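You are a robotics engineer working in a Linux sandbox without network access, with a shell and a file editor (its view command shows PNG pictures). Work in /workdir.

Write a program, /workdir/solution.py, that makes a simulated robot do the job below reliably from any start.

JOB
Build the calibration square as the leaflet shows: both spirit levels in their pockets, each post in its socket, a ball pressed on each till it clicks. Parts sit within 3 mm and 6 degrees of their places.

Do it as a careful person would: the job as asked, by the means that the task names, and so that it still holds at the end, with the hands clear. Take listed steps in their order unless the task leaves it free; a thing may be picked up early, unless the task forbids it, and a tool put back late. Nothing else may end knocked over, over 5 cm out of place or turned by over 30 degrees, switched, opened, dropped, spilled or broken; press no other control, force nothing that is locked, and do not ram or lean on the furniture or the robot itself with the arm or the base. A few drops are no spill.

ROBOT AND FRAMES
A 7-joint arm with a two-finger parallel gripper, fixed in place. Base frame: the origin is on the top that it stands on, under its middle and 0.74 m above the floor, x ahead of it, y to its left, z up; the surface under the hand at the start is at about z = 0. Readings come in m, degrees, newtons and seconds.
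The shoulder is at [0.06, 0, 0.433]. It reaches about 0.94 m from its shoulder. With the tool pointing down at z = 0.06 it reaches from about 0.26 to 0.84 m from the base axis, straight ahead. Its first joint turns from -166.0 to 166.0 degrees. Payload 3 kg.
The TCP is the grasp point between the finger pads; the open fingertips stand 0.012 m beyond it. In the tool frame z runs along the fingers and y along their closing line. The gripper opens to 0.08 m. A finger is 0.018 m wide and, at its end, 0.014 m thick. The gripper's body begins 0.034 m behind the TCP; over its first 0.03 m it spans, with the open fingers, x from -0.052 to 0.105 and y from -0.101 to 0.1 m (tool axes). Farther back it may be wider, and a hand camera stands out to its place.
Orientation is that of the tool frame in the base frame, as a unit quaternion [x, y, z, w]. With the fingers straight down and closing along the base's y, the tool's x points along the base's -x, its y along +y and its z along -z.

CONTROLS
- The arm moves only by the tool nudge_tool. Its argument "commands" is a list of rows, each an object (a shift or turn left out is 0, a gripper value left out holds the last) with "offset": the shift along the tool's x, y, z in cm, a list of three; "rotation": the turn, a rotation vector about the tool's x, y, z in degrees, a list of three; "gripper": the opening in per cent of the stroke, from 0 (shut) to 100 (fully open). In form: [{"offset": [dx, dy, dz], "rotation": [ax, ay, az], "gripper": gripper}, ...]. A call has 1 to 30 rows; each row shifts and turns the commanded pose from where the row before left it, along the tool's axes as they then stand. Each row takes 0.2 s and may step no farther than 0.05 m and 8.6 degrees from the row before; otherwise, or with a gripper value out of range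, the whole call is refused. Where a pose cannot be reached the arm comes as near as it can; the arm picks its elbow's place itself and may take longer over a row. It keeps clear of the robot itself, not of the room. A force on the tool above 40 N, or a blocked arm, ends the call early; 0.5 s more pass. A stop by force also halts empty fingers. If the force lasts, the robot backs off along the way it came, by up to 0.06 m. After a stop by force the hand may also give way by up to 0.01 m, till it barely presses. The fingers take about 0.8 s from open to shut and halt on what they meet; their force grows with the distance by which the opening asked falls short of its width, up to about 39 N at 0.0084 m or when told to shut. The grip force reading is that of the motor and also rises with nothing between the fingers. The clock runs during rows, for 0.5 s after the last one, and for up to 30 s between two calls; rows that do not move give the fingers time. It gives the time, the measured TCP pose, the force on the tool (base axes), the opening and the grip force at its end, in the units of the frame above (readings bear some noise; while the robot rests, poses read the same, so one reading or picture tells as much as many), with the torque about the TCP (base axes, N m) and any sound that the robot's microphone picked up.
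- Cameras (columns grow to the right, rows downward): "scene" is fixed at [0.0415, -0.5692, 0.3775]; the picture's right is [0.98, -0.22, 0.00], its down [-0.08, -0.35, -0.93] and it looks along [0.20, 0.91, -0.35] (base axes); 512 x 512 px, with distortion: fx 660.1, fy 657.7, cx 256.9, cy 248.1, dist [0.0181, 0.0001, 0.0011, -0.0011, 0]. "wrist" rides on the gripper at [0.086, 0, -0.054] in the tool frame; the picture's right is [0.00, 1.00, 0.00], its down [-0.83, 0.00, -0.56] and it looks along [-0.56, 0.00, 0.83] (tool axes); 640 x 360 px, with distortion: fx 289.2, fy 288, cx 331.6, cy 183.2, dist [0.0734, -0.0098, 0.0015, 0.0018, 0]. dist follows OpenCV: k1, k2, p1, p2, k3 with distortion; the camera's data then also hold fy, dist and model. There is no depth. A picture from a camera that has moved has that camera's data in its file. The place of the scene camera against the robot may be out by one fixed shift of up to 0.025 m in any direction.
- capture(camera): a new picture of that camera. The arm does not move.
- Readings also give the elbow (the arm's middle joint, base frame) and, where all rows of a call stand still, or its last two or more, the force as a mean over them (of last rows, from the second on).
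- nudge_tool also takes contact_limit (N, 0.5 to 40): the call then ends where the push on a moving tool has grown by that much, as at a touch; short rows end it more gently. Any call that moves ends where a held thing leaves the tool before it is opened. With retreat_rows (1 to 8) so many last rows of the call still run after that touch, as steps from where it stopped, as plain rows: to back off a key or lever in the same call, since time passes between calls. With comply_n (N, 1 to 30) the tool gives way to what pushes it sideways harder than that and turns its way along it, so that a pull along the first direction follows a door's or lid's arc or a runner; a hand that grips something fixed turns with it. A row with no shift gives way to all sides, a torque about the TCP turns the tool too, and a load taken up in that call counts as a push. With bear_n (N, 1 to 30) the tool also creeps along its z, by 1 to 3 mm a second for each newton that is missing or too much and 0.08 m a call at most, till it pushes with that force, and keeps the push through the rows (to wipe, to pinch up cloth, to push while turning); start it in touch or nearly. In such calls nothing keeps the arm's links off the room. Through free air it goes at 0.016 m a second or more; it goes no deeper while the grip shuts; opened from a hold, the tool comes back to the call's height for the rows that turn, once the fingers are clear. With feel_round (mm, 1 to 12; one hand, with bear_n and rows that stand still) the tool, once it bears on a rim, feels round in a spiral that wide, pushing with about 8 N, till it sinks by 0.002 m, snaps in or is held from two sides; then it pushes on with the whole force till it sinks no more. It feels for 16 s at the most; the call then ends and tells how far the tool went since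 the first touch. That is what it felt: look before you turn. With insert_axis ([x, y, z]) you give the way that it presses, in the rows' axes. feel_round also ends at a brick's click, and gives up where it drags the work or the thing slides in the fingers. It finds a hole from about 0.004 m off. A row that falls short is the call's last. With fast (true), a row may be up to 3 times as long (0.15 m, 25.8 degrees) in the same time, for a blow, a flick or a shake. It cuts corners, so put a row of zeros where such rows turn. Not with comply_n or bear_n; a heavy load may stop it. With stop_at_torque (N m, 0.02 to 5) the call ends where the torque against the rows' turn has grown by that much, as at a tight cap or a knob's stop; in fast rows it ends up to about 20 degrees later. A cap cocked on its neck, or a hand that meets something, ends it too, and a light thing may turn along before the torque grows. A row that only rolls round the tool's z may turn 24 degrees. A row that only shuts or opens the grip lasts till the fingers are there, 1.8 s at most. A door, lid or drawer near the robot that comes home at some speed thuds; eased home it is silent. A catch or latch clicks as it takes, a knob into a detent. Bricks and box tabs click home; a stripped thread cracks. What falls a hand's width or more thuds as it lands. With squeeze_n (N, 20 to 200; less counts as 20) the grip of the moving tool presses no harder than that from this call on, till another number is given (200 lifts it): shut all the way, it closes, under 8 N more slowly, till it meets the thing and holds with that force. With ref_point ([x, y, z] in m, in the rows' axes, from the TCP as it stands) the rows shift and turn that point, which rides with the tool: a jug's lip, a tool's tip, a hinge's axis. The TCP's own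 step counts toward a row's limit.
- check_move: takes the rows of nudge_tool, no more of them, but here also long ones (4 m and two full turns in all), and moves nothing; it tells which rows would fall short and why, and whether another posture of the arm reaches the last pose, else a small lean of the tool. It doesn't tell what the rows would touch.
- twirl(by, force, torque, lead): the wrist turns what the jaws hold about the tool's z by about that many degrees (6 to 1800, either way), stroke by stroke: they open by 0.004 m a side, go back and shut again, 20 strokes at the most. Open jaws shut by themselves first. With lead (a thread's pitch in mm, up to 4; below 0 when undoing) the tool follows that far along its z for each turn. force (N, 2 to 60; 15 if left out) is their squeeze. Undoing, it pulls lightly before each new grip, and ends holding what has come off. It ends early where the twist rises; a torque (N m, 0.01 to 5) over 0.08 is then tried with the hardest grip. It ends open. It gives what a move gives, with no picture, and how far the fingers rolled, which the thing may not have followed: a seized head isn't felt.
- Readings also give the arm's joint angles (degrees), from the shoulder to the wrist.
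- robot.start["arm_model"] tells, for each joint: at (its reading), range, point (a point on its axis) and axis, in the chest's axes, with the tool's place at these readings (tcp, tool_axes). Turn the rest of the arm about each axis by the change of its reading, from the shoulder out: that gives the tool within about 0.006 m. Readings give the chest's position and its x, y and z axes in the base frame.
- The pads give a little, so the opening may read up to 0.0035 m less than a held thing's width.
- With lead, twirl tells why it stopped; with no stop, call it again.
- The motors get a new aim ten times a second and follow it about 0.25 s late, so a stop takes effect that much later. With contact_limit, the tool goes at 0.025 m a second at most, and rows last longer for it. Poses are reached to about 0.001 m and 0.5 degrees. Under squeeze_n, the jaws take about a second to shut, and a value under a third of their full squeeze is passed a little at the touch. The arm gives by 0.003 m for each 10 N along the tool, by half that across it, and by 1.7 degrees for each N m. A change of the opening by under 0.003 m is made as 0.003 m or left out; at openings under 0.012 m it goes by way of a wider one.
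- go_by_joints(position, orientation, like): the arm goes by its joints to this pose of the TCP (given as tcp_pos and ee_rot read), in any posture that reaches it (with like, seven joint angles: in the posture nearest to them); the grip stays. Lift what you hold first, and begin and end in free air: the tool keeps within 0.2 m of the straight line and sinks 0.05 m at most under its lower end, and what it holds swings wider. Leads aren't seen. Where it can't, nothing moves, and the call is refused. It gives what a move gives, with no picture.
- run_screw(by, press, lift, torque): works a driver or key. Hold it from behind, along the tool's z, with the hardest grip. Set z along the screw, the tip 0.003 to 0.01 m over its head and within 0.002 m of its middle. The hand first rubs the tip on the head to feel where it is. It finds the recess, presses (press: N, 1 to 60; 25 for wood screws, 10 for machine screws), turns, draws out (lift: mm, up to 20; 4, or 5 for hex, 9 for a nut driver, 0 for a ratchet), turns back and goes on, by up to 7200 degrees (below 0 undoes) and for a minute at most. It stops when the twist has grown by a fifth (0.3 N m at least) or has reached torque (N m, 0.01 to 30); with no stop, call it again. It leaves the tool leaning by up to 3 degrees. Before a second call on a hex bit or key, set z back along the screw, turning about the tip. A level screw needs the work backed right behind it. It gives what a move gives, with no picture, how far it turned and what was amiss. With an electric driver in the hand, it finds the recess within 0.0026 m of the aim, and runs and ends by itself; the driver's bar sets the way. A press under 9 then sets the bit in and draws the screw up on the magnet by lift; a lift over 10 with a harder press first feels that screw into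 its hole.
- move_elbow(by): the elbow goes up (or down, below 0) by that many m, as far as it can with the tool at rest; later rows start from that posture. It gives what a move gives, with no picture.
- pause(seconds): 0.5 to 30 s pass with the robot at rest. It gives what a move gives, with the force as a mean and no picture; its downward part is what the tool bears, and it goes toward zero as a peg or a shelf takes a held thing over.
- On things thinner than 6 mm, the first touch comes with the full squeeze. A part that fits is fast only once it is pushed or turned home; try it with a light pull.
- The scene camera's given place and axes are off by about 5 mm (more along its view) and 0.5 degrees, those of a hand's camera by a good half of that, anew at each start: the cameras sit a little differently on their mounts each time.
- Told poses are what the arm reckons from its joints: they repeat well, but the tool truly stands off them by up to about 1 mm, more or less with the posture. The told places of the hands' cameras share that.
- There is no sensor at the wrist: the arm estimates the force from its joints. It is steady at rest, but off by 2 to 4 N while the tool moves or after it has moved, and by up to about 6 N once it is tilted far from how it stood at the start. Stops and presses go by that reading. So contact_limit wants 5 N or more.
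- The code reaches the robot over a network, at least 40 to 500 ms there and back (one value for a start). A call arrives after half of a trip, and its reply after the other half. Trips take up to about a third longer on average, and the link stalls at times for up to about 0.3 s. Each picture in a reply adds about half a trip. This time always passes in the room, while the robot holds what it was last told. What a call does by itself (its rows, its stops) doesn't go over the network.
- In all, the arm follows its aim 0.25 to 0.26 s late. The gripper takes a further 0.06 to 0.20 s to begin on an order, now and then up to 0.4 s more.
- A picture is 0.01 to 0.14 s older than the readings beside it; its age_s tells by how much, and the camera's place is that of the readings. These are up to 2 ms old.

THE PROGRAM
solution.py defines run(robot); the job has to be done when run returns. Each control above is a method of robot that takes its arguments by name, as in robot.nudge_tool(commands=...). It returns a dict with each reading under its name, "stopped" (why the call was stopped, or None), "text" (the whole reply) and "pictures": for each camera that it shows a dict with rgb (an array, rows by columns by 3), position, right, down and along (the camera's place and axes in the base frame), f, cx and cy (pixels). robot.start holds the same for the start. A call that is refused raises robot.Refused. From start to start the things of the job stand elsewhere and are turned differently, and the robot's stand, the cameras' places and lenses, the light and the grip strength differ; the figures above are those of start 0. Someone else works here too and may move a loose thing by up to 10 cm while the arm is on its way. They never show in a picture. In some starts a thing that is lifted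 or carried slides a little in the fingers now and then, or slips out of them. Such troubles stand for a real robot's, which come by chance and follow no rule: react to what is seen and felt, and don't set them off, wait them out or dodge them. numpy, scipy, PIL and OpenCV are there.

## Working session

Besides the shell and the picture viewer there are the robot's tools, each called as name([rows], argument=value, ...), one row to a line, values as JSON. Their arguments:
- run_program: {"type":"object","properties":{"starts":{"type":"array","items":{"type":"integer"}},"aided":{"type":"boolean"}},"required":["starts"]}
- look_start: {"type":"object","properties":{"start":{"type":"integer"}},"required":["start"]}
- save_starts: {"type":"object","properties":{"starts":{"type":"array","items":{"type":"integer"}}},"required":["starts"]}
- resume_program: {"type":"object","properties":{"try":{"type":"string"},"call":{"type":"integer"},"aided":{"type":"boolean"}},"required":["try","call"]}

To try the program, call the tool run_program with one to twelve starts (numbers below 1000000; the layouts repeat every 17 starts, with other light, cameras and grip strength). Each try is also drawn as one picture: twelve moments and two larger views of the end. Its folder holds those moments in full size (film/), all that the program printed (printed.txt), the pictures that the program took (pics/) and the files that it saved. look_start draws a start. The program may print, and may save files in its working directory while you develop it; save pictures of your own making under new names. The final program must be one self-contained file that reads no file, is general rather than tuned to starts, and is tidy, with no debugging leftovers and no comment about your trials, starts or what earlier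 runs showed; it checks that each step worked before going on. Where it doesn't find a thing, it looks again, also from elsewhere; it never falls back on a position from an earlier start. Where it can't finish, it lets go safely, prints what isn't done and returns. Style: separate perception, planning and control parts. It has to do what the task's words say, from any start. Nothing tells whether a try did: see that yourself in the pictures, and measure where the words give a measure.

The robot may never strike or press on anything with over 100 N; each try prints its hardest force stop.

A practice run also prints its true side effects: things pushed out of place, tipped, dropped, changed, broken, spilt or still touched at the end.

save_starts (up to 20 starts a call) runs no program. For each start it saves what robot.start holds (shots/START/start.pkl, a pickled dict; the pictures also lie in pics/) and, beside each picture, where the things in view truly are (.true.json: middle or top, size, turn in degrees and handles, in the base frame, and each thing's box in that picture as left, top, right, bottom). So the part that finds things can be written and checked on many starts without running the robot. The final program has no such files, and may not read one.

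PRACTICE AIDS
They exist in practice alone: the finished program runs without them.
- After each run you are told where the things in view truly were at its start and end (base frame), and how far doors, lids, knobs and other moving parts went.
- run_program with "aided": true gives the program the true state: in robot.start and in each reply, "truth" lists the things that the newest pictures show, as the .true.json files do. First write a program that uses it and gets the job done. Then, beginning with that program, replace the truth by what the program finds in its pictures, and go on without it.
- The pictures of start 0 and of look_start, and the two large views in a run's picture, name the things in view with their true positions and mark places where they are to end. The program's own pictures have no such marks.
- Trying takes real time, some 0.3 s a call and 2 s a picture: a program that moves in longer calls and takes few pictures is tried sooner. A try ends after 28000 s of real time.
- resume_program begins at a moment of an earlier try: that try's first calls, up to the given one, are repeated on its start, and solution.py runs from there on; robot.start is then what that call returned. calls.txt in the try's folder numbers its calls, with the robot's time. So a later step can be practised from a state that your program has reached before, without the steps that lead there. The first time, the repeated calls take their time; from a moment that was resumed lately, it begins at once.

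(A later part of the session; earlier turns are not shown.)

```bash
cd /workdir/dev; cat src/44_grasping.py src/50_control.py
```

```text
# ----- How to take a part and put it down -----

TILTS = np.radians([0, 8, -8, 15, -15, 20, -20, 25, -25, 30, -30, 36, 42, 47])
STEEPEST_PUT = np.radians(48)
JAW_ROOM, TIGHT_JAW_ROOM = 0.004, 0.002
ENTRY_ROOM = 0.008
HOVER = 0.11
LEVEL_DROP = 0.0025

# A tool pose at which the fingers shut on a part or let it go, the part's pose between them, and how far they open.
Grasp = namedtuple("Grasp", "tool seat opening doubt")


@dataclass
class Approach:
    """The tool's way to a grasp: from its hover, down along `rise`, and last straight down by `lift`."""
    cost: float
    tool: np.ndarray
    opening: float
    hold: Hold
    lift: float
    rise: np.ndarray
    joints: np.ndarray
    place: Place = None

    def stop(self, share):
        """The tool's pose on that way: 0 is just clear of the grasp, 1 is the hover."""
        return shifted(self.tool, self.lift * UP + share * self.rise)


def grip_lines(part):
    """Where a part can be gripped: a point, the heading of the closing line, and how much less sure that is than the best."""
    T, all_round = part.pose, np.radians(np.arange(0, 180, 15))
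    if part.kind == "level":
        lines = [(apply(T, x * EX), k, (x / 0.013) ** 2) for k in (1, 2) for x in (0, -0.007, 0.007, -0.013, 0.013)] + [(T[:3, 3], 0, 1.0)]
        return [(point, np.arctan2(T[1, k], T[0, k]), doubt) for point, k, doubt in lines if abs(T[2, k]) < 0.45]
    across = np.arctan2(T[0, 2], -T[1, 2])
    if part.kind == "ball":
        return [(T[:3, 3], across + turn, 2 * abs(np.sin(turn) * np.sin(lean_of(T)))) for turn in all_round]
    return [(apply(T, (POST_LENGTH[part.colour] - below) * UP), across + turn, doubt)
            for turn in (all_round if abs(T[2, 2]) > 0.99 else [0]) for below, doubt in ((0.014, 0.0), (0.006, 0.3), (0.0, 1.0))]


def grasps(part):
    """The ways to grip a part with the fingertips just off what it lies on. A level that is gripped askew turns into line."""
    floor, level = part.bottom_at(part.pose), part.kind == "level"
    options = product(grip_lines(part), (-1, 1), TILTS, np.radians([0, -14, 14, -26, 26] if level else [0]), (0.002, 0.0052)[:1 + level])
    for (point, heading, doubt), side, tilt, skew, keep in options:
        tool = tool_pose(point, heading + skew + side * np.pi / 2, tilt)
        tool[2, 3] = max(point[2], floor + keep + FINGERTIP * np.cos(tilt) + 0.009 * abs(np.sin(tilt)))
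        seat = pose(point, skew * UP) @ shifted(part.pose, -point)
        width = Hold(part, inverse(tool) @ seat).width / np.cos(skew) + 0.022 * abs(np.tan(skew))
        yield Grasp(tool, seat, width + 2 * JAW_ROOM, doubt + 6 * abs(skew))
        if not skew:
            yield Grasp(tool, seat, width + 2 * TIGHT_JAW_ROOM, doubt + 1.5)


def slant_cost(tools):
    """Grows as the fingers leave the vertical, the more so with the camera low or with one finger low."""
    ahead, aside = np.arcsin(np.clip(tools[..., 2, 0], -1, 1)), np.arcsin(np.clip(tools[..., 2, 1], -1, 1))
    return (ahead / np.radians(np.where(ahead > 0, 34, 25))) ** 2 + (aside / np.radians(15)) ** 2


def crowding(boxes, paths, solids, least, enough):
    """A cost for each path of poses that grows as the boxes on it near a solid; without end under `least`."""
    moving = boxes.at(paths.reshape(-1, 4, 4))
    gaps = np.array([lowest(moving) * enough / 0.002] + [clearance(moving, solid) for solid in solids])
    gaps = gaps.reshape(len(gaps), *paths.shape[:2]).min(2)
    too_near = (gaps < least).any(0) | (lowest(moving).reshape(paths.shape[:2]).min(1) < least)
    return np.where(too_near, np.inf, (np.maximum(0, 1 - gaps / enough) ** 2).sum(0))


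def rate_paths(world, part, tools, seats, shifts, opening):
    """The cost of carrying each tool pose, and the part at its seat there, through its shifts; and the joints at the last."""
    solids = [STAND] + [thing.body.at(thing.pose) for thing in world.things if thing.pose is not None and thing is not part]
    paths, carried = (shifted(np.repeat(poses[:, None], shifts.shape[1], 1), shifts) for poses in (tools, seats))
    marks = np.unique([0, shifts.shape[1] * 2 // 3, shifts.shape[1] - 1])
    joints, reached = (values.reshape(len(tools), len(marks), -1) for values in solve_joints(paths[:, marks].reshape(-1, 4, 4)))
    smooth = np.abs(np.diff(joints, axis=1)).max((1, 2), initial=0) < 0.7
    costs = np.where(reached.all((1, 2)) & smooth, posture_cost(joints).max(1), np.inf)
    checks = [lambda k: 2.0 * crowding(PALM, paths[k], solids, 0.003, 0.025),
              lambda k: 1.5 * crowding(finger_boxes(opening), paths[k], solids, 0.0005, 0.008),
              lambda k: np.where(arm_clearance(joints[k].reshape(-1, 7), world.solids(part)).reshape(k.sum(), -1).min(1) < 0.012, np.inf, 0)]
    if shifts.shape[1] > 3:
        checks.append(lambda k: crowding(part.body, carried[k, 3:], solids, 0.0, 0.008))
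    for check in checks:
        free = np.isfinite(costs)
        if free.any():
            costs[free] += check(free)
    return costs, joints[:, -1]


def approaches(world, part, options, lift, avoided):
    """The free ways to these grasps, the cheapest first: back along the fingers, straight up, or up toward mid reach."""
    tools, seats, openings, doubts = map(np.array, zip(*options))
    costs = doubts + slant_cost(tools)
    costs += occluders(world, part).hide(apply(seats[0], part.body.poses[0, :3, 3]), (tools @ CAMERA_IN_TOOL)[:, :3, 3] + 0.03 * UP)
    for failed in avoided:
        costs += 3.0 * (np.linalg.norm((tools - failed)[:, :3] * (1, 1, 1, 20), axis=(1, 2)) < 0.5)
    out = (tools[:, :3, 3] - SHOULDER) * (1, 1, 0)
    rises = (-tools[:, :3, 2], np.tile(UP, (len(tools), 1)), unit(UP + 0.6 * unit(0.5 * unit(out) - out)))
    shares, ways = np.array([0, 0, 0, 0.15, 0.3, 0.5, 0.75, 1])[:, None], []
    for opening in np.unique(openings.round(3)):
        k = np.flatnonzero(openings.round(3) == opening)
        k = k[np.isfinite(rate_paths(world, part, tools[k], seats[k], np.zeros((len(k), 1, 3)), opening)[0])]
        for extra, rise in zip((0.0, 0.2, 0.4), rises) if len(k) else ():
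            shifts = np.array([0, 0.5, 1, 1, 1, 1, 1, 1])[:, None] * lift * UP + shares * HOVER * rise[k, None]
            path_costs, joints = rate_paths(world, part, tools[k], seats[k], shifts, opening)
            ways += [Approach(costs[i] + cost + extra, tools[i], opening, Hold(part, inverse(tools[i]) @ seats[i]), lift, HOVER * rise[i], posture)
                     for i, cost, posture in zip(k, path_costs, joints) if np.isfinite(cost)]
    return sorted(ways, key=lambda way: way.cost)


def ways_to_take(world, part, avoided):
    """Yields ever less likely ways to take a part, in batches, each with the least that the batch can cost."""
    options = list(grasps(part))
    if options:
        tools = np.array([grasp.tool for grasp in options])
        least = np.array([grasp.doubt for grasp in options]) + slant_cost(tools)
        least[clearance(PALM.at(tools), part.body.at(part.pose)) < 0.004] = np.inf
        in_hole = part.kind == "post" and lean_of(part.pose) < np.radians(20)
        lift = ENTRY_ROOM + (SPIGOT if in_hole else PIN if part.pose[2, 3] > BAR_TOP + 0.006 else 0)
        for low, high in zip(BATCHES, BATCHES[1:]):
            batch = [grasp for grasp, cost in zip(options, least) if low <= cost < high]
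            yield approaches(world, part, batch, lift, avoided) if batch else []


BATCHES = (0, 0.5, 1.2, 2.5, 4, 99)


def way_to_put(world, hold, place, avoided, limit=np.inf):
    """The cheapest way to bring a held part into a place, if there is one that costs less than `limit`."""
    pocket = hold.part.kind == "level" and place.holder is not None
    seat = shifted(place.pose, pocket * LEVEL_DROP * UP)
    seats = [displaced(seat, np.append(np.zeros(3), yaw * UP)) for yaw in np.radians(np.arange(0, 360, 180 if pocket else 15))]
    options = [Grasp(seat @ inverse(hold.offset), seat, hold.width + 2 * TIGHT_JAW_ROOM + 0.003, 0.0) for seat in seats]
    if -options[0].tool[2, 2] < np.cos(STEEPEST_PUT) or slant_cost(options[0].tool) >= limit:
        return None
    ways = approaches(world, hold.part, options, ENTRY_ROOM + place.depth, avoided)
    return replace(ways[0], place=place) if ways and ways[0].cost < limit else None


def free_spots(world, count=3):
    """Roomy places among the things on the table, at a good reach."""
    known = np.array([thing.middle[:2] for thing in world.things if thing.pose is not None] + [(0, 0)], np.float32)
    points = ground_grid(world.frame.pose[:3, 3], 0.5, 0.02, 0.0).reshape(-1, 3)
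    points = points[[cv2.pointPolygonTest(cv2.convexHull(known), tuple(point[:2]), False) > 0 for point in points]]
    merit = (np.minimum(world.solids().distance(points), 0.09) + 0.5 * np.minimum(world.tall_solids().distance(points + 0.1 * UP), 0.2)
             - 0.2 * np.abs(np.linalg.norm((points - SHOULDER)[:, :2], axis=1) - 0.55))
    spots = []
    while len(points) and len(spots) < count:
        spots.append(points[merit.argmax()])
        apart = np.linalg.norm(points - spots[-1], axis=1) > 0.08
        points, merit = points[apart], merit[apart]
    return spots


def stopovers(world, hold, spots):
    """Places where a held part can be set down to be gripped anew, each with the cost of what is then left to do."""
    part, options = hold.part, []
    if part.kind == "post" and world.post_board.pose is not None:
        holes = [Place("a hole of the board", [], world.post_board, pose((x, 0, POST_BOARD_TOP)), SPIGOT) for x in BOARD_STATIONS]
        options += [(0.0, hole) for hole in holes if world.solids(world.post_board, part).distance(hole.pose[None, :3, 3])[0] > 0.01]
    for tilt in TILTS:
        T = tool_pose((0, 0, 0), 0, tilt) @ hold.offset
        T[:3, 3] = 0
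        if {"ball": True, "post": abs(T[2, 2]) < 0.15, "level": np.abs(T[2, 1:3]).max() > 0.93}[part.kind]:
            T[2, 3] = 0.001 - part.bottom_at(T)
            options += [(6 * lean_of(T), Place("a free spot on the table", [], None, shifted(T, spot), 0.0)) for spot in spots]
    return sorted(options, key=lambda option: option[0])


def way_to_stopover(world, hold, spots, avoided, limit=np.inf):
    """The cheapest way to set a held part down, if there is one that costs less than `limit`."""
    best = None
    for left_to_do, place in stopovers(world, hold, spots):
        way = way_to_put(world, hold, place, avoided, limit - left_to_do)
        if way is not None:
            best = replace(way, cost=way.cost + left_to_do)
            limit = best.cost
    return best


def plan_pick(world, place, avoided):
    """The way to take a part that brings it to the place at the least cost; to a stopover if none leads there."""
    loose = [part for part in place.parts if part.pose is not None and part.place is None]
    best, least, distinct = None, np.inf, {}

    def weigh(ways, onward):
        nonlocal best, least
        for way in ways:
            put = onward(way.hold, least - way.cost) if way.cost < least else None
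            if put is not None:
                best, least = way, way.cost + put.cost

    for bound, batches in zip(BATCHES[1:], zip_longest(*(ways_to_take(world, part, avoided) for part in loose), fillvalue=[])):
        fresh = {}
        for way in sorted(sum(batches, []), key=lambda way: way.cost):
            key = tuple(np.round(np.append(way.hold.offset[:3, 3] / 0.001, way.hold.offset[:3, 2] / 0.04)))
            if key not in distinct or way.cost < distinct[key].cost:
                distinct[key] = fresh[key] = way
        weigh(fresh.values(), lambda hold, limit: way_to_put(world, hold, place, avoided, limit))
        if least < bound + 1:
            break
    if best is None:
        spots = free_spots(world)
        weigh(sorted(distinct.values(), key=lambda way: way.cost), lambda hold, limit: way_to_stopover(world, hold, spots, avoided, limit))
    return best


# =============================================================================================
# Control
# =============================================================================================

class Setback(Exception):
    """A step did not work out; the job looks at how things stand and tries again."""


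class Arm:
    """The robot's controls in terms of tool poses in the base frame."""

    MAX_ROWS = 30

    def __init__(self, robot):
        self.robot = robot
        self.reply = robot.start
        self.aim = self.tool
        self.camera = Camera()

    @property
    def tool(self):
        return pose(self.reply["tcp_pos"], Rotation.from_quat(self.reply["ee_rot"]).as_rotvec())

    @property
    def joints(self):
        return np.radians(self.reply["joint angles"])

    @property
    def opening(self):
        return self.reply["grip_width"]

    @property
    def force(self):
        return np.array(self.reply.get("mean force", self.reply["ft_force"]))

    def heard(self, *sounds):
        return any(line.startswith("heard") and sound in line for line in self.reply["text"].splitlines() for sound in sounds)

    def _send(self, control, **arguments):
        """Makes one call; tells whether it ran to its end."""
        try:
            self.reply = getattr(self.robot, control)(**arguments)
        except self.robot.Refused as refusal:
            raise Setback(f"the robot refused: {refusal}") from None
        return not self.reply["stopped"] and "out of reach" not in self.reply["text"]

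    def look(self):
        """A new view. It also tells where the tool is, more finely than the readings; later moves count from there."""
        view = self.camera.view(self.robot.capture(camera="wrist")["pictures"]["wrist"], self.opening)
        self.aim = view.tool
        return view

    def follow(self, route, goal):
        """Goes by the joints through the postures of a route, in short legs, and ends at the pose `goal`."""
        stops = [self.joints]
        for posture in route:
            legs = int(np.ceil(np.max(np.abs(posture - stops[-1]) / np.radians([45, 35, 60, 45, 90, 60, 200]))))
            if np.abs(posture - stops[-1]).max() > np.radians(1):
                stops += list(np.linspace(stops[-1], posture, legs + 1)[1:])
        tools = [link_frames(posture)[-1] for posture in stops[1:-1]] + [goal]
        for posture, tool in zip(stops[1:] or stops, tools):
            arrived = self._send("go_by_joints", position=tool[:3, 3].tolist(), like=np.degrees(posture).tolist(),
                                 orientation=Rotation.from_matrix(tool[:3, :3]).as_quat().tolist())
            self.aim = tool if arrived else self.tool
            if not arrived:
                raise Setback(f"the arm stopped on its way: {self.reply['stopped']}")

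    def _rows(self, goals, step):
        rows = []
        for start, goal in zip([self.aim, *goals], goals):
            turn, shift = turn_between(start, goal), goal[:3, 3] - start[:3, 3]
            count = int(max(1, np.ceil(np.linalg.norm(shift) / step), np.ceil(np.linalg.norm(turn) / np.radians(5))))
            rows += [{"offset": (100 * shift / count @ (start @ pose(turn=turn * k / count))[:3, :3]).tolist(),
                      "rotation": np.degrees(turn / count).tolist()} for k in range(count)]
        return rows

    def can_slide(self, *goals):
        return "would fall short: row" not in self.robot.check_move(commands=self._rows(goals, 0.015)[:self.MAX_ROWS])["text"]

    def slide(self, *goals, step=0.015, touch=None):
        """Moves the tool along straight lines, `step` per row; tells whether it got through untouched."""
        rows, limit = self._rows(goals, step), {} if touch is None else {"contact_limit": touch}
        for first in range(0, len(rows), self.MAX_ROWS):
            if not self._send("nudge_tool", commands=rows[first:first + self.MAX_ROWS], **limit):
                self.aim = self.tool
                return False
        self.aim = goals[-1]
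        return True

    def grip(self, opening):
        self._send("nudge_tool", commands=[{"gripper": 100 * min(opening / STROKE, 1)}])
```

```bash
cd /workdir/dev; cat src/52_hand.py src/60_job.py; cat logwrap.py; cat build.py; cat replay.py; cat ds.py; cat lib.py; ls; ls ../ ../runs 2>/dev/null
```

```text
class Hand:
    """Takes parts and puts them in, steering by the wrist camera. Each step raises a Setback if it did not work."""

    NEAR = 0.25
    TOUCH, BUMP, HARDEST_PRESS = 7.0, 10.0, 34.0

    def __init__(self, arm, world):
        self.arm, self.world = arm, world
        self.way = None

    def travel(self, joints, tool):
        route = plan_route(self.arm.joints, joints, hand_boxes(self.world, self.arm.opening), obstacles(self.world))
        if route is None:
            raise Setback("there is no free route")
        self.arm.follow(route, tool)

    def look(self):
        """A view past the held part, whose seat in the fingers is measured anew."""
        view, hold = self.arm.look(), self.world.hold
        if hold is not None:
            self.check_hold()
            fit = fit_hold(view, hold)
            hold.offset = fit.pose if fit.support > 0.3 else hold.offset
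        return view.past(hold)

    def check_hold(self):
        hold = self.world.hold
        if hold is not None and self.arm.opening < hold.width / 2:
            hold.part.last_seen, self.world.hold = self.arm.tool[:3, 3], None
            raise Setback(f"the {hold.part.name} slipped out of the fingers")

    def _arrive(self, way):
        """Goes to the hover of a way, and sees there that all is still as it was."""
        self.travel(way.joints, way.stop(1))
        self.way, view = way, self.look()
        gone = gone_from_view(self.world, view)
        for thing in gone:
            thing.forget()
        if gone:
            raise Setback(f"the {gone[0].name} is no longer where it was")
        if not self.arm.can_slide(way.stop(0), way.tool):
            raise Setback("the arm cannot go down here")
        return view

    def _lower(self, *goals):
        if not self.arm.slide(*goals, touch=self.BUMP):
            raise Setback("the hand met something on its way down")

    def _follow(self, thing, views):
        """Tracks a thing; gives the motion that carries its old pose into the new one."""
        before, fit = thing.pose, track(self.world, thing, views)
        if fit.support < 0.25:
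            thing.forget()
            raise Setback(f"the {thing.name} is not where it seemed to be")
        thing.pose = fit.pose
        return fit.pose @ inverse(before)

    def _steer(self, tool):
        """Moves the end of the present way, as long as its plan still holds."""
        if gap_between(tool, self.way.tool) > 0.007 or np.linalg.norm(turn_between(tool, self.way.tool)) > np.radians(8):
            raise Setback("things lie otherwise than planned")
        self.way = replace(self.way, tool=tool)

    def take(self, way):
        arm, part = self.arm, way.hold.part
        arm.grip(way.opening)
        views = [self._arrive(way)]
        self._steer(self._follow(part, views) @ self.way.tool)
        self._lower(self.way.stop(self.NEAR))
        views.append(self.look())
        self._steer(self._follow(part, views) @ self.way.tool)
        if not lies_as_thought(self.world, part, views):
            raise Setback(f"the {part.name} is turned otherwise than it seemed")
        self._lower(self.way.stop(0), self.way.tool)
        views.append(self.look())
        self._steer(self._follow(part, views) @ self.way.tool)
        miss = (inverse(arm.aim) @ self.way.tool)[:3, 3]
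        if abs(miss[1]) > 0.0006:
            self._lower(arm.aim @ pose(miss[1] * EY))
        offset = inverse(arm.aim) @ self.way.tool @ way.hold.offset
        arm.grip(0)
        if not -0.004 < arm.opening - way.hold.width < 0.003:
            part.forget()
            raise Setback(f"the fingers did not shut on the {part.name}")
        part.pose, self.world.hold = None, Hold(part, offset)
        self.back_off()
        self.look()

    def put(self, way):
        place, hold = way.place, self.world.hold
        seat = inverse(place.pose) @ way.tool @ way.hold.offset
        views = [self._arrive(way)]
        for share in (self.NEAR, 0, None):
            if place.holder is not None:
                self._follow(place.holder, views)
            self._steer(place.pose @ seat @ inverse(hold.offset))
            if share is not None:
                self._lower(self.way.stop(share))
                views.append(self.look())
        self._insert(hold.part, place)
        self.arm.grip(way.opening)
        hold.part.pose, self.world.hold = place.pose @ seat, None
        self.back_off()
        if hold.part in place.parts:
            hold.part.pose, hold.part.place = place.pose, place

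    def _insert(self, part, place):
        """Lowers the held part till it stands; a ball is then pressed onto its pin."""
        arm, tool = self.arm, self.way.tool
        entry = shifted(tool, (place.depth + 0.003) * UP)
        arm.slide(entry, shifted(tool, -0.002 * UP if place.depth > 0.005 else 0), step=0.004, touch=self.TOUCH)
        self.check_hold()
        if arm.tool[2, 3] - tool[2, 3] > max(0.0025, 0.6 * place.depth):
            raise Setback(f"the {part.name} did not go in")
        if part.kind == "ball" and part in place.parts:
            self._press()

    def _press(self):
        """Presses straight down, a little harder each time, till it clicks. The arm gives twice as much along the tool as across."""
        arm = self.arm
        axes = arm.aim[:3, :3]
        push = -0.002 * axes @ ((0.5, 0.5, 1) * (UP @ axes))
        for _ in range(10):
            if arm.heard("snap", "click"):
                return
            if arm.force[2] > self.HARDEST_PRESS or not arm.slide(shifted(arm.aim, push)):
                break
        if not arm.heard("snap", "click"):
            raise Setback("the ball did not click")

    def back_off(self):
        """Goes back along the present way to its hover, with the fingers open unless they hold a part."""
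        way, self.way, arm = self.way, None, self.arm
        if way is not None:
            if self.world.hold is None and arm.opening < way.opening - 0.003:
                arm.grip(way.opening)
            rise = way.stop(0)[2, 3] - arm.aim[2, 3]
            arm.slide(*([shifted(arm.aim, rise * UP)] if rise > 0 else []), way.stop(1), step=0.008)
        self.check_hold()


# =============================================================================================
# The job
# =============================================================================================

class Job:
    """Looks the table over, fills the places in the leaflet's order, and checks the work."""

    LOOKS_A_ROUND, ROUNDS = 3, 6
    TRIES_A_PLACE = 10

    def __init__(self, robot):
        self.arm, self.world = Arm(robot), World()
        self.hand = Hand(self.arm, self.world)
        self.avoided = []
        self.tries = dict.fromkeys(self.world.places, 0)

    def survey(self):
        """Looks all round from high up, then from wherever that tells most."""
        views, tools = [self.arm.look()], panorama(self.arm.tool)
        self.arm.slide(shifted(self.arm.aim, (tools[0] - self.arm.aim)[:3, 3]), step=0.04)
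        for tool, joints, reached in zip(tools, *solve_joints(np.array(tools))):
            if reached:
                self.arm.follow([joints], tool)
                views.append(self.arm.look())
        update_world(self.world, views)
        self.search(views, [], self.world.things, least_rounds=2)

    def search(self, views, hints, wanted, least_rounds=1):
        """Looks from one new place after another till all wanted things are found."""
        world, arm = self.world, self.arm
        if world.hold is None and arm.opening < STROKE - 0.005:
            arm.grip(STROKE)
        views = views or [self.hand.look()]
        for done in range(self.ROUNDS):
            lost = [thing for thing in world.missing if thing in wanted or thing.last_seen is not None]
            if done >= least_rounds and not lost:
                break
            where = hints + [thing.last_seen for thing in lost if thing.last_seen is not None and done < self.ROUNDS // 2]
            for lookout in plan_looks(world, views, where, arm.joints, self.LOOKS_A_ROUND):
                try:
                    self.hand.travel(lookout.joints, lookout.tool)
                    views.append(self.hand.look())
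                except Setback as setback:
                    print(f"Looking round: {setback}.")
            update_world(world, views)
        for thing in world.things:
            thing.last_seen = None

    def open_places(self):
        """The places that are still to fill and whose holders stand ready, in their order."""
        return [place for place in self.world.places if not place.filled and self.tries[place] < self.TRIES_A_PLACE
                and (place.holder is self.world.frame or place.holder.place is not None)]

    def work_at(self, place):
        """Brings a part to the place, or a step nearer to it."""
        world = self.world
        if world.hold is None:
            way = plan_pick(world, place, self.avoided)
            if way is None:
                raise Setback("no part for it can be reached")
            self.attempt(self.hand.take, way)
        way = way_to_put(world, world.hold, place, self.avoided) if world.hold.part in place.parts else None
        way = way or way_to_stopover(world, world.hold, free_spots(world), self.avoided)
        if way is None:
            raise Setback("there is nowhere to put the part")
        self.attempt(self.hand.put, way)
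        if way.place is not place:
            self.search([], [way.tool[:3, 3]], [])

    def attempt(self, step, way):
        try:
            step(way)
        except Setback:
            self.avoided.append(way.tool)
            raise

    def build(self):
        while self.open_places():
            place = self.open_places()[0]
            self.tries[place] += 1
            try:
                self.work_at(place)
            except Setback as setback:
                print(f"At {place.name}: {setback}.")
                self.recover(place)

    def recover(self, place):
        spot = self.arm.tool[:3, 3]
        try:
            self.hand.back_off()
        except Setback as setback:
            print(f"Backing off: {setback}.")
        self.search([], [spot], place.parts + [place.holder])

    def inspect(self):
        self.search([], [place.pose[:3, 3] for place in self.world.places if place.filled], [])

    def run(self):
        self.survey()
        while self.open_places():
            self.build()
            self.inspect()
        for place in self.world.places:
            if not place.filled:
                print(f"Not done: {place.name}.")


def run(robot):
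    Job(robot).run()
import pickle, time, traceback
class Logged:
    def __init__(s,r): s._r=r; s.start=r.start; s.Refused=r.Refused; s.log=[('start',{},r.start)]
    def __getattr__(s,n):
        f=getattr(s._r,n)
        def call(**k):
            try: r=f(**k)
            except s.Refused as e:
                s.log.append((n,k,{'refused':str(e)})); raise
            s.log.append((n,k,r))
            if len(s.log)>MAXCALLS: raise RuntimeError('too many calls')
            return r
        return call
MAXCALLS=900
TRACE=[]
def tr(*a): TRACE.append('%4d '%(len(LOG.log)-1)+' '.join(map(str,a)))
def mm(v): return np.round(np.asarray(v)*1e3,1)
def dg(v): return np.round(np.degrees(v),1)
def spy(owner,name,after):
    f=owner[name] if isinstance(owner,dict) else getattr(owner,name)
    def g(*a,**k):
        t=time.process_time()
        try: r=f(*a,**k)
        except Setback as e: tr(name,'SETBACK',e); raise
        o=after(r,*a,**k)
        if o: tr(name,o,'' if time.process_time()-t<2 else '(%.0fs)'%(time.process_time()-t))
        return r
    if isinstance(owner,dict): owner[name]=g
    else: setattr(owner,name,g)
def dway(w): return 'None' if w is None else '%s c%.1f at %s yaw %d tilt %d open %d rise %d -> %s'%(w.hold.part.name,w.cost,w.tool[:3,3].round(3),dg(yaw_of(w.tool)),dg(np.arcsin(w.tool[2,0])),w.opening*1e3,dg(np.arccos(min(1,w.rise[2]/HOVER))),w.place and w.place.name)
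G=globals()
spy(G,'track',lambda r,w,t,v:'%s n%d sup %.2f seen %.2f d %s turn %s'%(t.name,len(v),r.support,r.seen,mm((r.pose-t.pose)[:3,3]),dg(turn_between(t.pose,r.pose))))
spy(G,'fit_hold',lambda r,v,h:'sup %.2f seen %.2f d %s turn %s'%(r.support,r.seen,mm((r.pose-h.offset)[:3,3]),dg(h.offset[:3,:3]@turn_between(h.offset,r.pose))))
spy(G,'update_world',lambda r,w,v:'%d views missing %s'%(len(v),[t.name for t in w.missing]))
spy(G,'gone_from_view',lambda r,w,v:r and str([t.name for t in r]))
spy(G,'plan_pick',lambda r,*a:dway(r))
spy(Hand,'take',lambda r,s,w:'done width %.1f'%(s.arm.opening*1e3))
spy(Hand,'put',lambda r,s,w:'done '+dway(w))
spy(Hand,'_insert',lambda r,s,p,pl:'off %s F %s'%(mm((s.arm.tool-s.way.tool)[:3,3]),s.arm.force))
_run=run
def run(robot):
    global LOG
    L=LOG=Logged(robot); t=time.time()
    try: _run(L)
    except Exception: print(traceback.format_exc()[-900:])
    finally:
        for n,k,r in L.log:
            for p in r.get('pictures',{}).values(): p['rgb']=cv2.imencode('.png',p['rgb'])[1]
        pickle.dump(L.log,open('log.pkl','wb')); open('trace.txt','w').write('\n'.join(TRACE)+'\n')
        print('real %.0f s cpu %.0f s calls %d'%(time.time()-t,time.process_time(),len(L.log)))
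#!/usr/bin/env python3
# build.py [extra files...]: concatenates src/*.py (+ extras) into ../solution.py
import glob,sys,os
os.chdir(os.path.dirname(os.path.abspath(__file__)))
s=''.join(open(f).read() for f in sorted(glob.glob('src/*.py')))
for f in sys.argv[1:]: s+='\n'+open(f).read()
open('../solution.py','w').write(s.rstrip('\n')+'\n')
print(len(s.splitlines()),'lines')
# replay(run, upto): runs the try's own solution.py on its logged replies; returns the namespace, the Job, and all views by call
import pickle,cv2,numpy as np,re,sys,io,contextlib
class Stop(BaseException): pass
class Rob:
    class Refused(Exception): pass
    def __init__(s,L,upto): s.L=L; s.i=0; s.upto=upto; s.start=s.dec(L[0][2])
    def dec(s,r):
        for p in r.get('pictures',{}).values():
            if p['rgb'].ndim<3: p['rgb']=cv2.imdecode(p['rgb'],1)
        return r
    def __getattr__(s,n):
        def call(**k):
            s.i+=1
            if s.i>s.upto or s.i>=len(s.L): raise Stop
            m,kk,r=s.L[s.i]
            assert m==n,(s.i,m,n)
            if 'refused' in r: raise s.Refused(r['refused'])
            return s.dec(r)
        return call
def replay(run,upto,hook=None):
    src=open(f'/workdir/runs/{run}/solution.py').read().split('import pickle, time, traceback')[0]
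    G={'__name__':'__main__'}; exec(compile(src,'sol','exec'),G)
    L=pickle.load(open(f'/workdir/runs/{run}/log.pkl','rb')); R=Rob(L,upto); V={}
    look=G['Arm'].look
    def lk(s): v=look(s); V[R.i]=v; v.truth=L[R.i][2].get('truth'); return v
    G['Arm'].look=lk
    if hook: hook(G,R)
    J=G['Job'](R)
    try: J.run()
    except Stop: pass
    return G,J,V,L
# dataset(run): views with the mount calibrated on the survey, each with the truth that held then
from lib import *
import json
def survey_count(V):
    for i,v in enumerate(V):
        if v['last']['grip_width']<.07: return i
    return len(V)
def dataset(run):
    raw=cam.views(run); V,m=load(run); f=f'/workdir/runs/{run}/world.pkl'
    if not os.path.exists(f):
        W=World(); n=survey_count(raw)
        for k in sorted({min(n,5),min(n,8),min(n,11),n}):
            if W.frame.pose is None: find_frame(W,V[1:k+1])
            else: W.frame.pose=fit_outlines(V[1:k+1],W.frame.outlines,W.frame.pose,[0.004,0.004,0.0003,0,0,0.03],STAND,(5,3,2),calibrate=True).pose
        pickle.dump(m.copy(),open(f,'wb'))
    m[:]=pickle.load(open(f,'rb'))
    for v,r in zip(V,raw): v.truth=r['truth']; v.call=r['call']; v.width=r['last']['grip_width']
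    return V
def world_of(v,s):
    """the true world at a view: layout, overridden by the view's truth"""
    from tw import true_world
    W=true_world(s)
    if not v.truth: return W
    lv=list(W.levels); bl=list(W.balls)
    for p in W.parts: p.pose=None
    for t in v.truth:
        c=np.array(t['centre']); a=np.radians(t['yaw']); n=t['name']; T=flat_pose(c[0],c[1],0,a)
        if 'frame' in n: W.frame.pose=T@pose((-.11,-.0675,0))
        elif n=='ball board': W.ball_board.pose=T
        elif n=='post board': W.post_board.pose=T
        elif 'level' in n: lv.pop().pose=shifted(T,c[2]*UP)
        elif 'marker' in n: b=bl.pop(); b.pose=pose((c[0],c[1],c[2]+.0005)); b.tilt=t['tilt']
        elif 'post' in n and t['tilt']<8: p=W.posts[n.split()[0]]; p.pose=pose((c[0],c[1],t['foot_top_z'][0]+SPIGOT))
    return W
RUNS=[os.path.basename(r) for a in ('007*','009*','010*') for r in sorted(glob.glob('/workdir/runs/'+a))]
if __name__=='__main__':
    from multiprocessing import Pool
    def job(r): V=dataset(r); return r,len(V),sum(v.truth is not None for v in V),(V[0].mount*1e3).round(1)
    for o in Pool(2).imap(job,sys.argv[1:] or RUNS): print(*o)
import sys,os,time,pickle,glob
os.chdir('/workdir/dev'); sys.path.insert(0,'/workdir/dev')
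for f in sorted(glob.glob('src/*.py')): exec(compile(open(f).read(),f,'exec'))
import cam, truth
def load(run):
    C=Camera(); return [C.view(v,v['last']['grip_width']) for v in cam.views(run)],C.mount
def draw(v,items,s=2,blockers=Boxes()):
    im=cv2.resize(np.clip(v.rgb*1.25,0,255).astype(np.uint8),None,fx=s,fy=s,interpolation=cv2.INTER_CUBIC)
    for outs,T in items:
        if T is None: continue
        for sh,n,p,nn in visible_contours(v,outs,T,blockers):
            for u in v.project(apply(T,p)): cv2.circle(im,tuple(np.round((u+.5)*s-.5).astype(int)),0 if s<3 else 1,(255,0,255),-1)
    return im
def sheet(ims,cols,name='a.png'):
    h=max(i.shape[0] for i in ims);w=max(i.shape[1] for i in ims)
    ims=[cv2.copyMakeBorder(i,0,h-i.shape[0],0,w-i.shape[1],0) for i in ims]
    while len(ims)%cols: ims.append(ims[0]*0)
    cv2.imwrite('/workdir/dev/'+name,np.vstack([np.hstack(ims[i:i+cols]) for i in range(0,len(ims),cols)])[...,::-1])
a.png
b.png
b1.py
b2.py
b3.py
ba0.py
build.py
c1.py
calls.py
cam.py
ds.py
fk0.py
hand0.py
kin0.py
lib.py
logwrap.py
meas.py
meas2.py
mont.py
ms0.png
ms1.png
ms2.png
mw0.png
mw1.png
mw2.png
plotlay.py
r1.py
replay.py
src
t1.py
t2.py
t3.py
t4.py
t5.py
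t6.py
t7.py
t8.py
t9.py
tile.py
truth.py
truthlog.py
tw.py
x_probe.py
x_probe2.py
x_survey.py
xlib.py
../:
dev
pics
runs
shots
solution.py
start0

../runs:
002_start1
003_start7
004_start0
005_start0
006_start12
007_start1
007_start5
007_start8
007_start9
009_start17
009_start18
009_start19
009_start20
009_start21
009_start22
009_start23
009_start24
009_start25
010_start11
010_start12
011_start12
012_start12
013_start12
014_start12
```

```bash
cd /workdir; cat dev/b3.py dev/b1.py dev/b2.py dev/t1.py dev/tw.py dev/truth.py dev/cam.py dev/c1.py; cat dev/x_probe2.py
```

```text
# collar: normalised darkness at the true collar vs. the margin of the upright hypothesis
from ds import *
def job(run):
    s=int(run.split('start')[1]); V=dataset(run); out=[]
    for v in V:
        W=world_of(v,s)
        for b in W.balls:
            if b.pose is None or b.pose[2,3]>.024 or (v.width<.02 and gap_between(b.pose,v.tool)<.02): continue
            c=b.pose[:3,3]; d=np.linalg.norm(v.eye-c); bl=occluders(W,b)
            if d>.36 or not v.sees(c[None],bl,20)[0]: continue
            tilt=getattr(b,'tilt',np.degrees(lean_of(b.pose)))
            f=fit_ball(W,b,[v],pose(c)); T=collar_pose(W,b,[v],f.pose)
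            if f.support<.4: continue
            bad=abs(np.degrees(lean_of(T))-tilt)>25
            if bad or tilt>30:
                u=v.project(c); r=int(2.2*290*BALL_RADIUS/d); im=cv2.resize(cv2.getRectSubPix(np.clip(v.rgb*1.25,0,255).astype(np.uint8),(2*r,2*r),tuple(map(float,u))),(128,128),interpolation=cv2.INTER_CUBIC)
                cv2.putText(im,'%s:%d %d/%d'%(run[9:],v.call,tilt,np.degrees(lean_of(T))),(1,10),0,.38,(255,255,0),1); out.append((bad,im))
            else: out.append((False,None))
    return out
if __name__=='__main__':
    from multiprocessing import Pool
    R=sum(Pool(2).map(job,sys.argv[1:] or RUNS),[]); print(len(R),'bad',sum(b for b,i in R))
    sheet([i for b,i in R if i is not None],10)
from ds import *
def scores(W,b,views,c):
    f=fit_ball(W,b,views,pose(c)); bl=occluders(W,b)
    per=[fit_outlines([v],b.outlines[:1],f.pose,[.0012,.0012,0,0,0,0],bl,(2.5,2)) for v in views]
    return f.pose[:3,3],f.support,[round(p.support,2) for p in per],[round(float(np.linalg.norm(v.eye-c)),2) for v in views]
def job(run):
    s=int(run.split('start')[1]); V=dataset(run); n=survey_count(cam.views(run)); V=V[:n]; out=[]
    W=world_of(V[0],s) if 0 else World(); update_world(W,V)
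    tb=[np.array(t['centre']) for t in truth.layout(s) if 'marker' in t['name']]
    for b in W.balls: b.pose=None
    for k in (5,8,11):
      for spot in round_spots(W,V[:k]):
        sh=best_views(V[:k],spot,occluders(W),4)
        if len(sh)>=2 and within_reach(spot[None])[0]:
            c,sup,per,d=scores(W,W.balls[0],sh,spot); e=min(np.linalg.norm(c-t) for t in tb)
            if e<.004 or (e>.015 and sup>.2): out.append((run,k,e<.004,c.round(3),round(sup,2),per,d))
    return out
if __name__=='__main__':
    from multiprocessing import Pool
    R=sum(Pool(2).map(job,RUNS[4:]),[]); pickle.dump(R,open('/tmp/b1.pkl','wb'))
    for tf in (True,False):
        r=[x for x in R if x[2]==tf]; print(tf,len(r))
        r.sort(key=lambda x:(x[4])*(1 if tf else -1))
        for x in r[:9]: print('  ',*x)
from ds import *
def job(run):
    s=int(run.split('start')[1]); V=dataset(run); out=[]; rng=np.random.default_rng(0)
    for v in V:
        W=world_of(v,s)
        for b in W.balls:
            if b.pose is None or b.pose[2,3]>.024 or (v.width<.02 and gap_between(b.pose,v.tool)<.02): continue
            c=b.pose[:3,3]; d=np.linalg.norm(v.eye-c); bl=occluders(W,b)
            if d>.3 or not v.sees(c[None],bl,8)[0]: continue
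            a=rng.uniform(0,7); 
            for tf,q in ((True,c),(False,c+.035*np.array([np.cos(a),np.sin(a),0]))):
                if not v.sees(q[None],bl,8)[0] or (not tf and W.solids().distance(q[None])[0]<.01): continue
                f=fit_ball(W,b,[v],pose(q)); p=fit_outlines([v],b.outlines[:1],f.pose,[.0012,.0012,0,0,0,0],bl,(4,2.5,2))
                out.append((run,v.call,tf,round(d,2),round(f.support,2),round(p.support,2),round(p.seen,2),((f.pose[:3,3]-q)*1e3)[:2].round(1),((p.pose[:3,3]-q)*1e3)[:2].round(1)))
    return out
if __name__=='__main__':
    from multiprocessing import Pool
    R=sum(Pool(2).map(job,RUNS[-2:]),[])
    for tf in (True,False):
        r=[x for x in R if x[2]==tf]; print(tf,len(r))
        r.sort(key=lambda x:(x[4])*(1 if tf else -1))
        for x in r[:9]: print('  ',*x)
    for lo,hi in ((0,.12),(.12,.16),(.16,.22),(.22,.3)):
        r=[x for x in R if x[2] and lo<=x[3]<hi]; print(lo,len(r),np.percentile([x[4] for x in r],[0,10,50]),np.percentile([x[5] for x in r],[0,10,50]),np.sqrt(np.mean([x[7]**2 for x in r])),np.sqrt(np.mean([x[8]**2 for x in r])))
from lib import *
def middle(p): return apply(p.pose,(0,0,(POST_LENGTH[p.colour]+PIN-SPIGOT)/2)) if p.kind=='post' else p.pose[:3,3]
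def report(W,s):
    L=truth.layout(s); out=[]; worst=0
    for p in W.things:
        if p.pose is None: out.append(p.name+' MISSING'); continue
        if p not in W.parts: continue
        c=middle(p); o=[t for t in L if t['name'].endswith(p.name)]
        t=min(o,key=lambda t:np.linalg.norm(t['centre']-c)); e=np.linalg.norm(c-t['centre'])*1000; lean=np.degrees(lean_of(p.pose))
        dy=((np.degrees(yaw_of(p.pose))-t['yaw']+90)%180-90) if p.kind=='level' else 0
        if e>3.5 or abs(lean-t['tilt'])>3 or abs(dy)>3 or t['tilt']: out.append('%s off %.0f lean %.0f yaw %.0f at %s'%(p.name,e,lean,dy,c.round(3)))
        else: worst=max(worst,e)
    return 'worst %.1f '%worst+'; '.join(out)
def job(run):
    s=int(run.split('start')[1]); V,m=load(run); W=World(); o=[]
    for n in (5,8,11,14,17):
        t=time.time(); update_world(W,V[:n]); o.append('%d %2d %.0fs %s'%(s,n,time.time()-t,report(W,s)))
    return '\n'.join(o[1:])
if __name__=='__main__':
    from multiprocessing import Pool
    cv2.setNumThreads(1)
    runs=[os.path.basename(r) for a in sys.argv[1:] for r in sorted(glob.glob('../runs/'+a))]
    for o in Pool(2).imap(job,runs): print(o)
from lib import *
def true_world(i):
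    W=World(); lv=list(W.levels); bl=list(W.balls)
    for t in truth.layout(i):
        c=np.array(t['centre']); a=np.radians(t['yaw']); n=t['name']; T=flat_pose(c[0],c[1],0,a)
        if 'frame' in n: W.frame.pose=T@pose((-.11,-.0675,0))
        elif n=='leaflet': W.leaflet.pose=T@pose((0,-.0955,0))
        elif n=='ball board': W.ball_board.pose=T
        elif n=='post board': W.post_board.pose=T
        elif 'level' in n: lv.pop().pose=shifted(T,.0075*UP)
        elif 'ball' in n: bl.pop().pose=pose((c[0],c[1],c[2]+.0005),UP*a)@pose(turn=np.radians(t['tilt'])*EY)
        elif 'post' in n: W.posts[n.split()[0]].pose=pose((c[0],c[1],.02))
    return W
def desc(w): return 'c%.1f t%d o%d r%d'%(w.cost,round(np.degrees(np.arcsin(w.tool[2,0]))),w.opening*1e3,np.degrees(np.arccos(min(1,w.rise[2]/HOVER))))
def job(i):
    W=true_world(i); o=['%d missing %s'%(i,[t.name for t in W.missing])]; t0=time.time()
    for pl in W.places:
        if pl.holder in W.parts and pl.holder.place is None: continue
        for k in range(4):
            t=time.time(); w=plan_pick(W,pl,[])
            if w is None: o.append('%s: NONE %s'%(pl.name[4:],[p.pose[:3,3].round(3) for p in pl.parts if p.place is None and p.pose is not None])); break
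            p=w.hold.part; p.pose=None
            u=way_to_put(W,w.hold,pl,[]) or way_to_stopover(W,w.hold,free_spots(W),[])
            p.pose=u.tool@w.hold.offset
            if w.cost+u.cost>3.5 or u.place is not pl: o.append('%s: %s | %s %s (%.0fs)'%(pl.name[4:],desc(w),desc(u),'' if u.place is pl else 'STAGE lean %.0f'%np.degrees(lean_of(p.pose)),time.time()-t))
            if u.place is pl: p.place=pl; p.pose=pl.pose; break
            p.pose[2,3]-=.001
    return '\n   '.join(o)+'  total %.0fs'%(time.time()-t0)
if __name__=='__main__':
    from multiprocessing import Pool
    for o in Pool(2).imap(job,[int(a) for a in sys.argv[1:]] or range(17)): print(o)
import json,glob,numpy as np
def layout(i):
    out=[]
    for k in range(i%17,200,17):
      for f in sorted(glob.glob(f'/workdir/shots/{k}/pics/*.true.json')):
        for t in json.load(open(f))['things']:
            if not any(o['name']==t['name'] and np.linalg.norm(np.subtract(o['centre'],t['centre']))<.004 for o in out): out.append(t)
    return out
import numpy as np, cv2, pickle, json
def K(c): return np.array([[c['f'],0,c['cx']],[0,c['fy'],c['cy']],[0,0,1.]])
def RC(c): return np.c_[c['right'],c['down'],c['along']]
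def ray(c,uv):
    n=cv2.undistortPoints(np.array(uv,float).reshape(-1,1,2),K(c),np.array(c['dist'],float)).reshape(-1,2)
    return np.c_[n,np.ones(len(n))]@RC(c).T
def onz(c,uv,z):
    d=ray(c,uv);p=np.array(c['position']);return p+d*((z-p[2])/d[:,2])[:,None]
def proj(c,P):
    Q=(np.array(P,float).reshape(-1,3)-c['position'])@RC(c)
    return cv2.projectPoints(Q,np.zeros(3),np.zeros(3),K(c),np.array(c['dist'],float))[0].reshape(-1,2)
def start(i): return pickle.load(open(f'/workdir/shots/{i}/start.pkl','rb'))
from scipy.spatial.transform import Rotation as Rot
np.set_printoptions(precision=4,suppress=True,linewidth=160)
def views(run,cam='wrist'):
    L=pickle.load(open(f'/workdir/runs/{run}/log.pkl','rb')); out=[]
    for i,(n,k,r) in enumerate(L):
        if 'tcp_pos' in r: last=r
        if cam in r.get('pictures',{}):
            w=dict(r['pictures'][cam]); w['rgb']=cv2.imdecode(w['rgb'],1) if w['rgb'].ndim<3 else w['rgb']; w['last']=last; w['call']=i; w['truth']=r.get('truth'); out.append(w)
    return out
def rectify(c,O,ex,ey,xr,yr,s):
    xs=np.arange(xr[0],xr[1],s); ys=np.arange(yr[1],yr[0],-s)
    X,Y=np.meshgrid(xs,ys); P=np.array(O)+X[...,None]*ex+Y[...,None]*ey
    uv=proj(c,P.reshape(-1,3)).reshape(len(ys),len(xs),2).astype(np.float32)
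    return cv2.remap(c['rgb'],uv[...,0],uv[...,1],cv2.INTER_CUBIC)
def corrected(c,m):
    c=dict(c); R=RC(c); c['position']=c['position']+R@m[:3]; R=R@Rot.from_rotvec(m[3:6]).as_matrix()
    c['right'],c['down'],c['along']=R.T; return c
from ds import *
def job(run):
    raw=cam.views(run); n=survey_count(raw); o=[]
    for first in (0,1):
        V,m=load(run); V=V[first:n]; W=World()
        for k in (5,8,11):
            if W.frame.pose is None: find_frame(W,V[:k]); f=None
            if W.frame.pose is None: o.append('%s %d %d none'%(run,first,k)); continue
            f=fit_outlines(V[:k],W.frame.outlines,W.frame.pose,[0.004,0.004,0.0003,0,0,0.03],STAND,(5,3,2),calibrate=True); W.frame.pose=f.pose
            o.append('%s %d %2d sup %.2f %s %s'%(run,first,k,f.support,(m*1e3).round(1),(f.pose[:3,3]*1e3).round(1)))
    return '\n'.join(o[::3]+o[2::3])
from multiprocessing import Pool
for o in Pool(2).imap(job,RUNS[4:]): print(o)
def run(robot):
    robot.start=dict(robot.pause(seconds=0.5))
    arm=Arm(robot); v=arm.look(); goal=arm.aim.copy()
    entry=goal[2,3]-0.008
    def at(d,z): G=shifted(goal,np.array([d[0],d[1],0])*1e-3); G[2,3]=z; return G
    P=make_post('blue'); hold=Hold(P,inverse(goal)@pose((goal[0,3],goal[1,3],SOCKET_TOP+0.021)))
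    def held(v):
        hold.offset=fit_hold(v,hold).pose; return (apply(hold.offset,(0,0,-SPIGOT))*1e3).round(1)
    print(held(v),held(v))
    for mode in ('own','feel'):
      for d in [(1.3,0),(0,-1.5),(-1.5,1),(0,1.6),(1,-1),(-1.2,-.4)]:
        up=arm.aim.copy(); up[2,3]=entry+0.006
        arm.slide(up,up,at(d,entry+0.006),step=0.004)
        ok=arm.slide(at(d,entry-0.004),step=0.002,touch=5); arm.look()
        p=(arm.aim-goal)[:2,3]*1e3; t=arm.reply['clock']; z=arm.aim[2,3]
        if ok: print(d,'went in',p.round(2)); continue
        if mode=='feel':
            arm.slide(shifted(arm.aim,-0.001*UP))
            arm._send('nudge_tool',commands=[{}]*5,bear_n=4,feel_round=3,insert_axis=(-UP@arm.aim[:3,:3]).tolist())
        else:
            c=shifted(arm.aim,-0.0014*UP); k=np.arange(28)
            arm.slide(c,*[shifted(c,r*np.array([np.cos(a),np.sin(a),0])) for r,a in zip(np.linspace(.0007,.0026,28),k*np.pi/4)],c)
        F=arm.force; v=arm.look()
        print(mode,d,'before',p.round(2),'%.1f'%((entry-z)*1e3),'after',((arm.aim-goal)[:2,3]*1e3).round(2),'sunk %.1f'%((entry-arm.aim[2,3])*1e3),F,'dt %.1f'%(arm.reply['clock']-t),held(v),(arm.reply['stopped'] or '')[:70])
        if mode=='own':
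            print('   in' if arm.slide(shifted(arm.aim,-0.004*UP),step=0.002,touch=5) else '   NOT')
```

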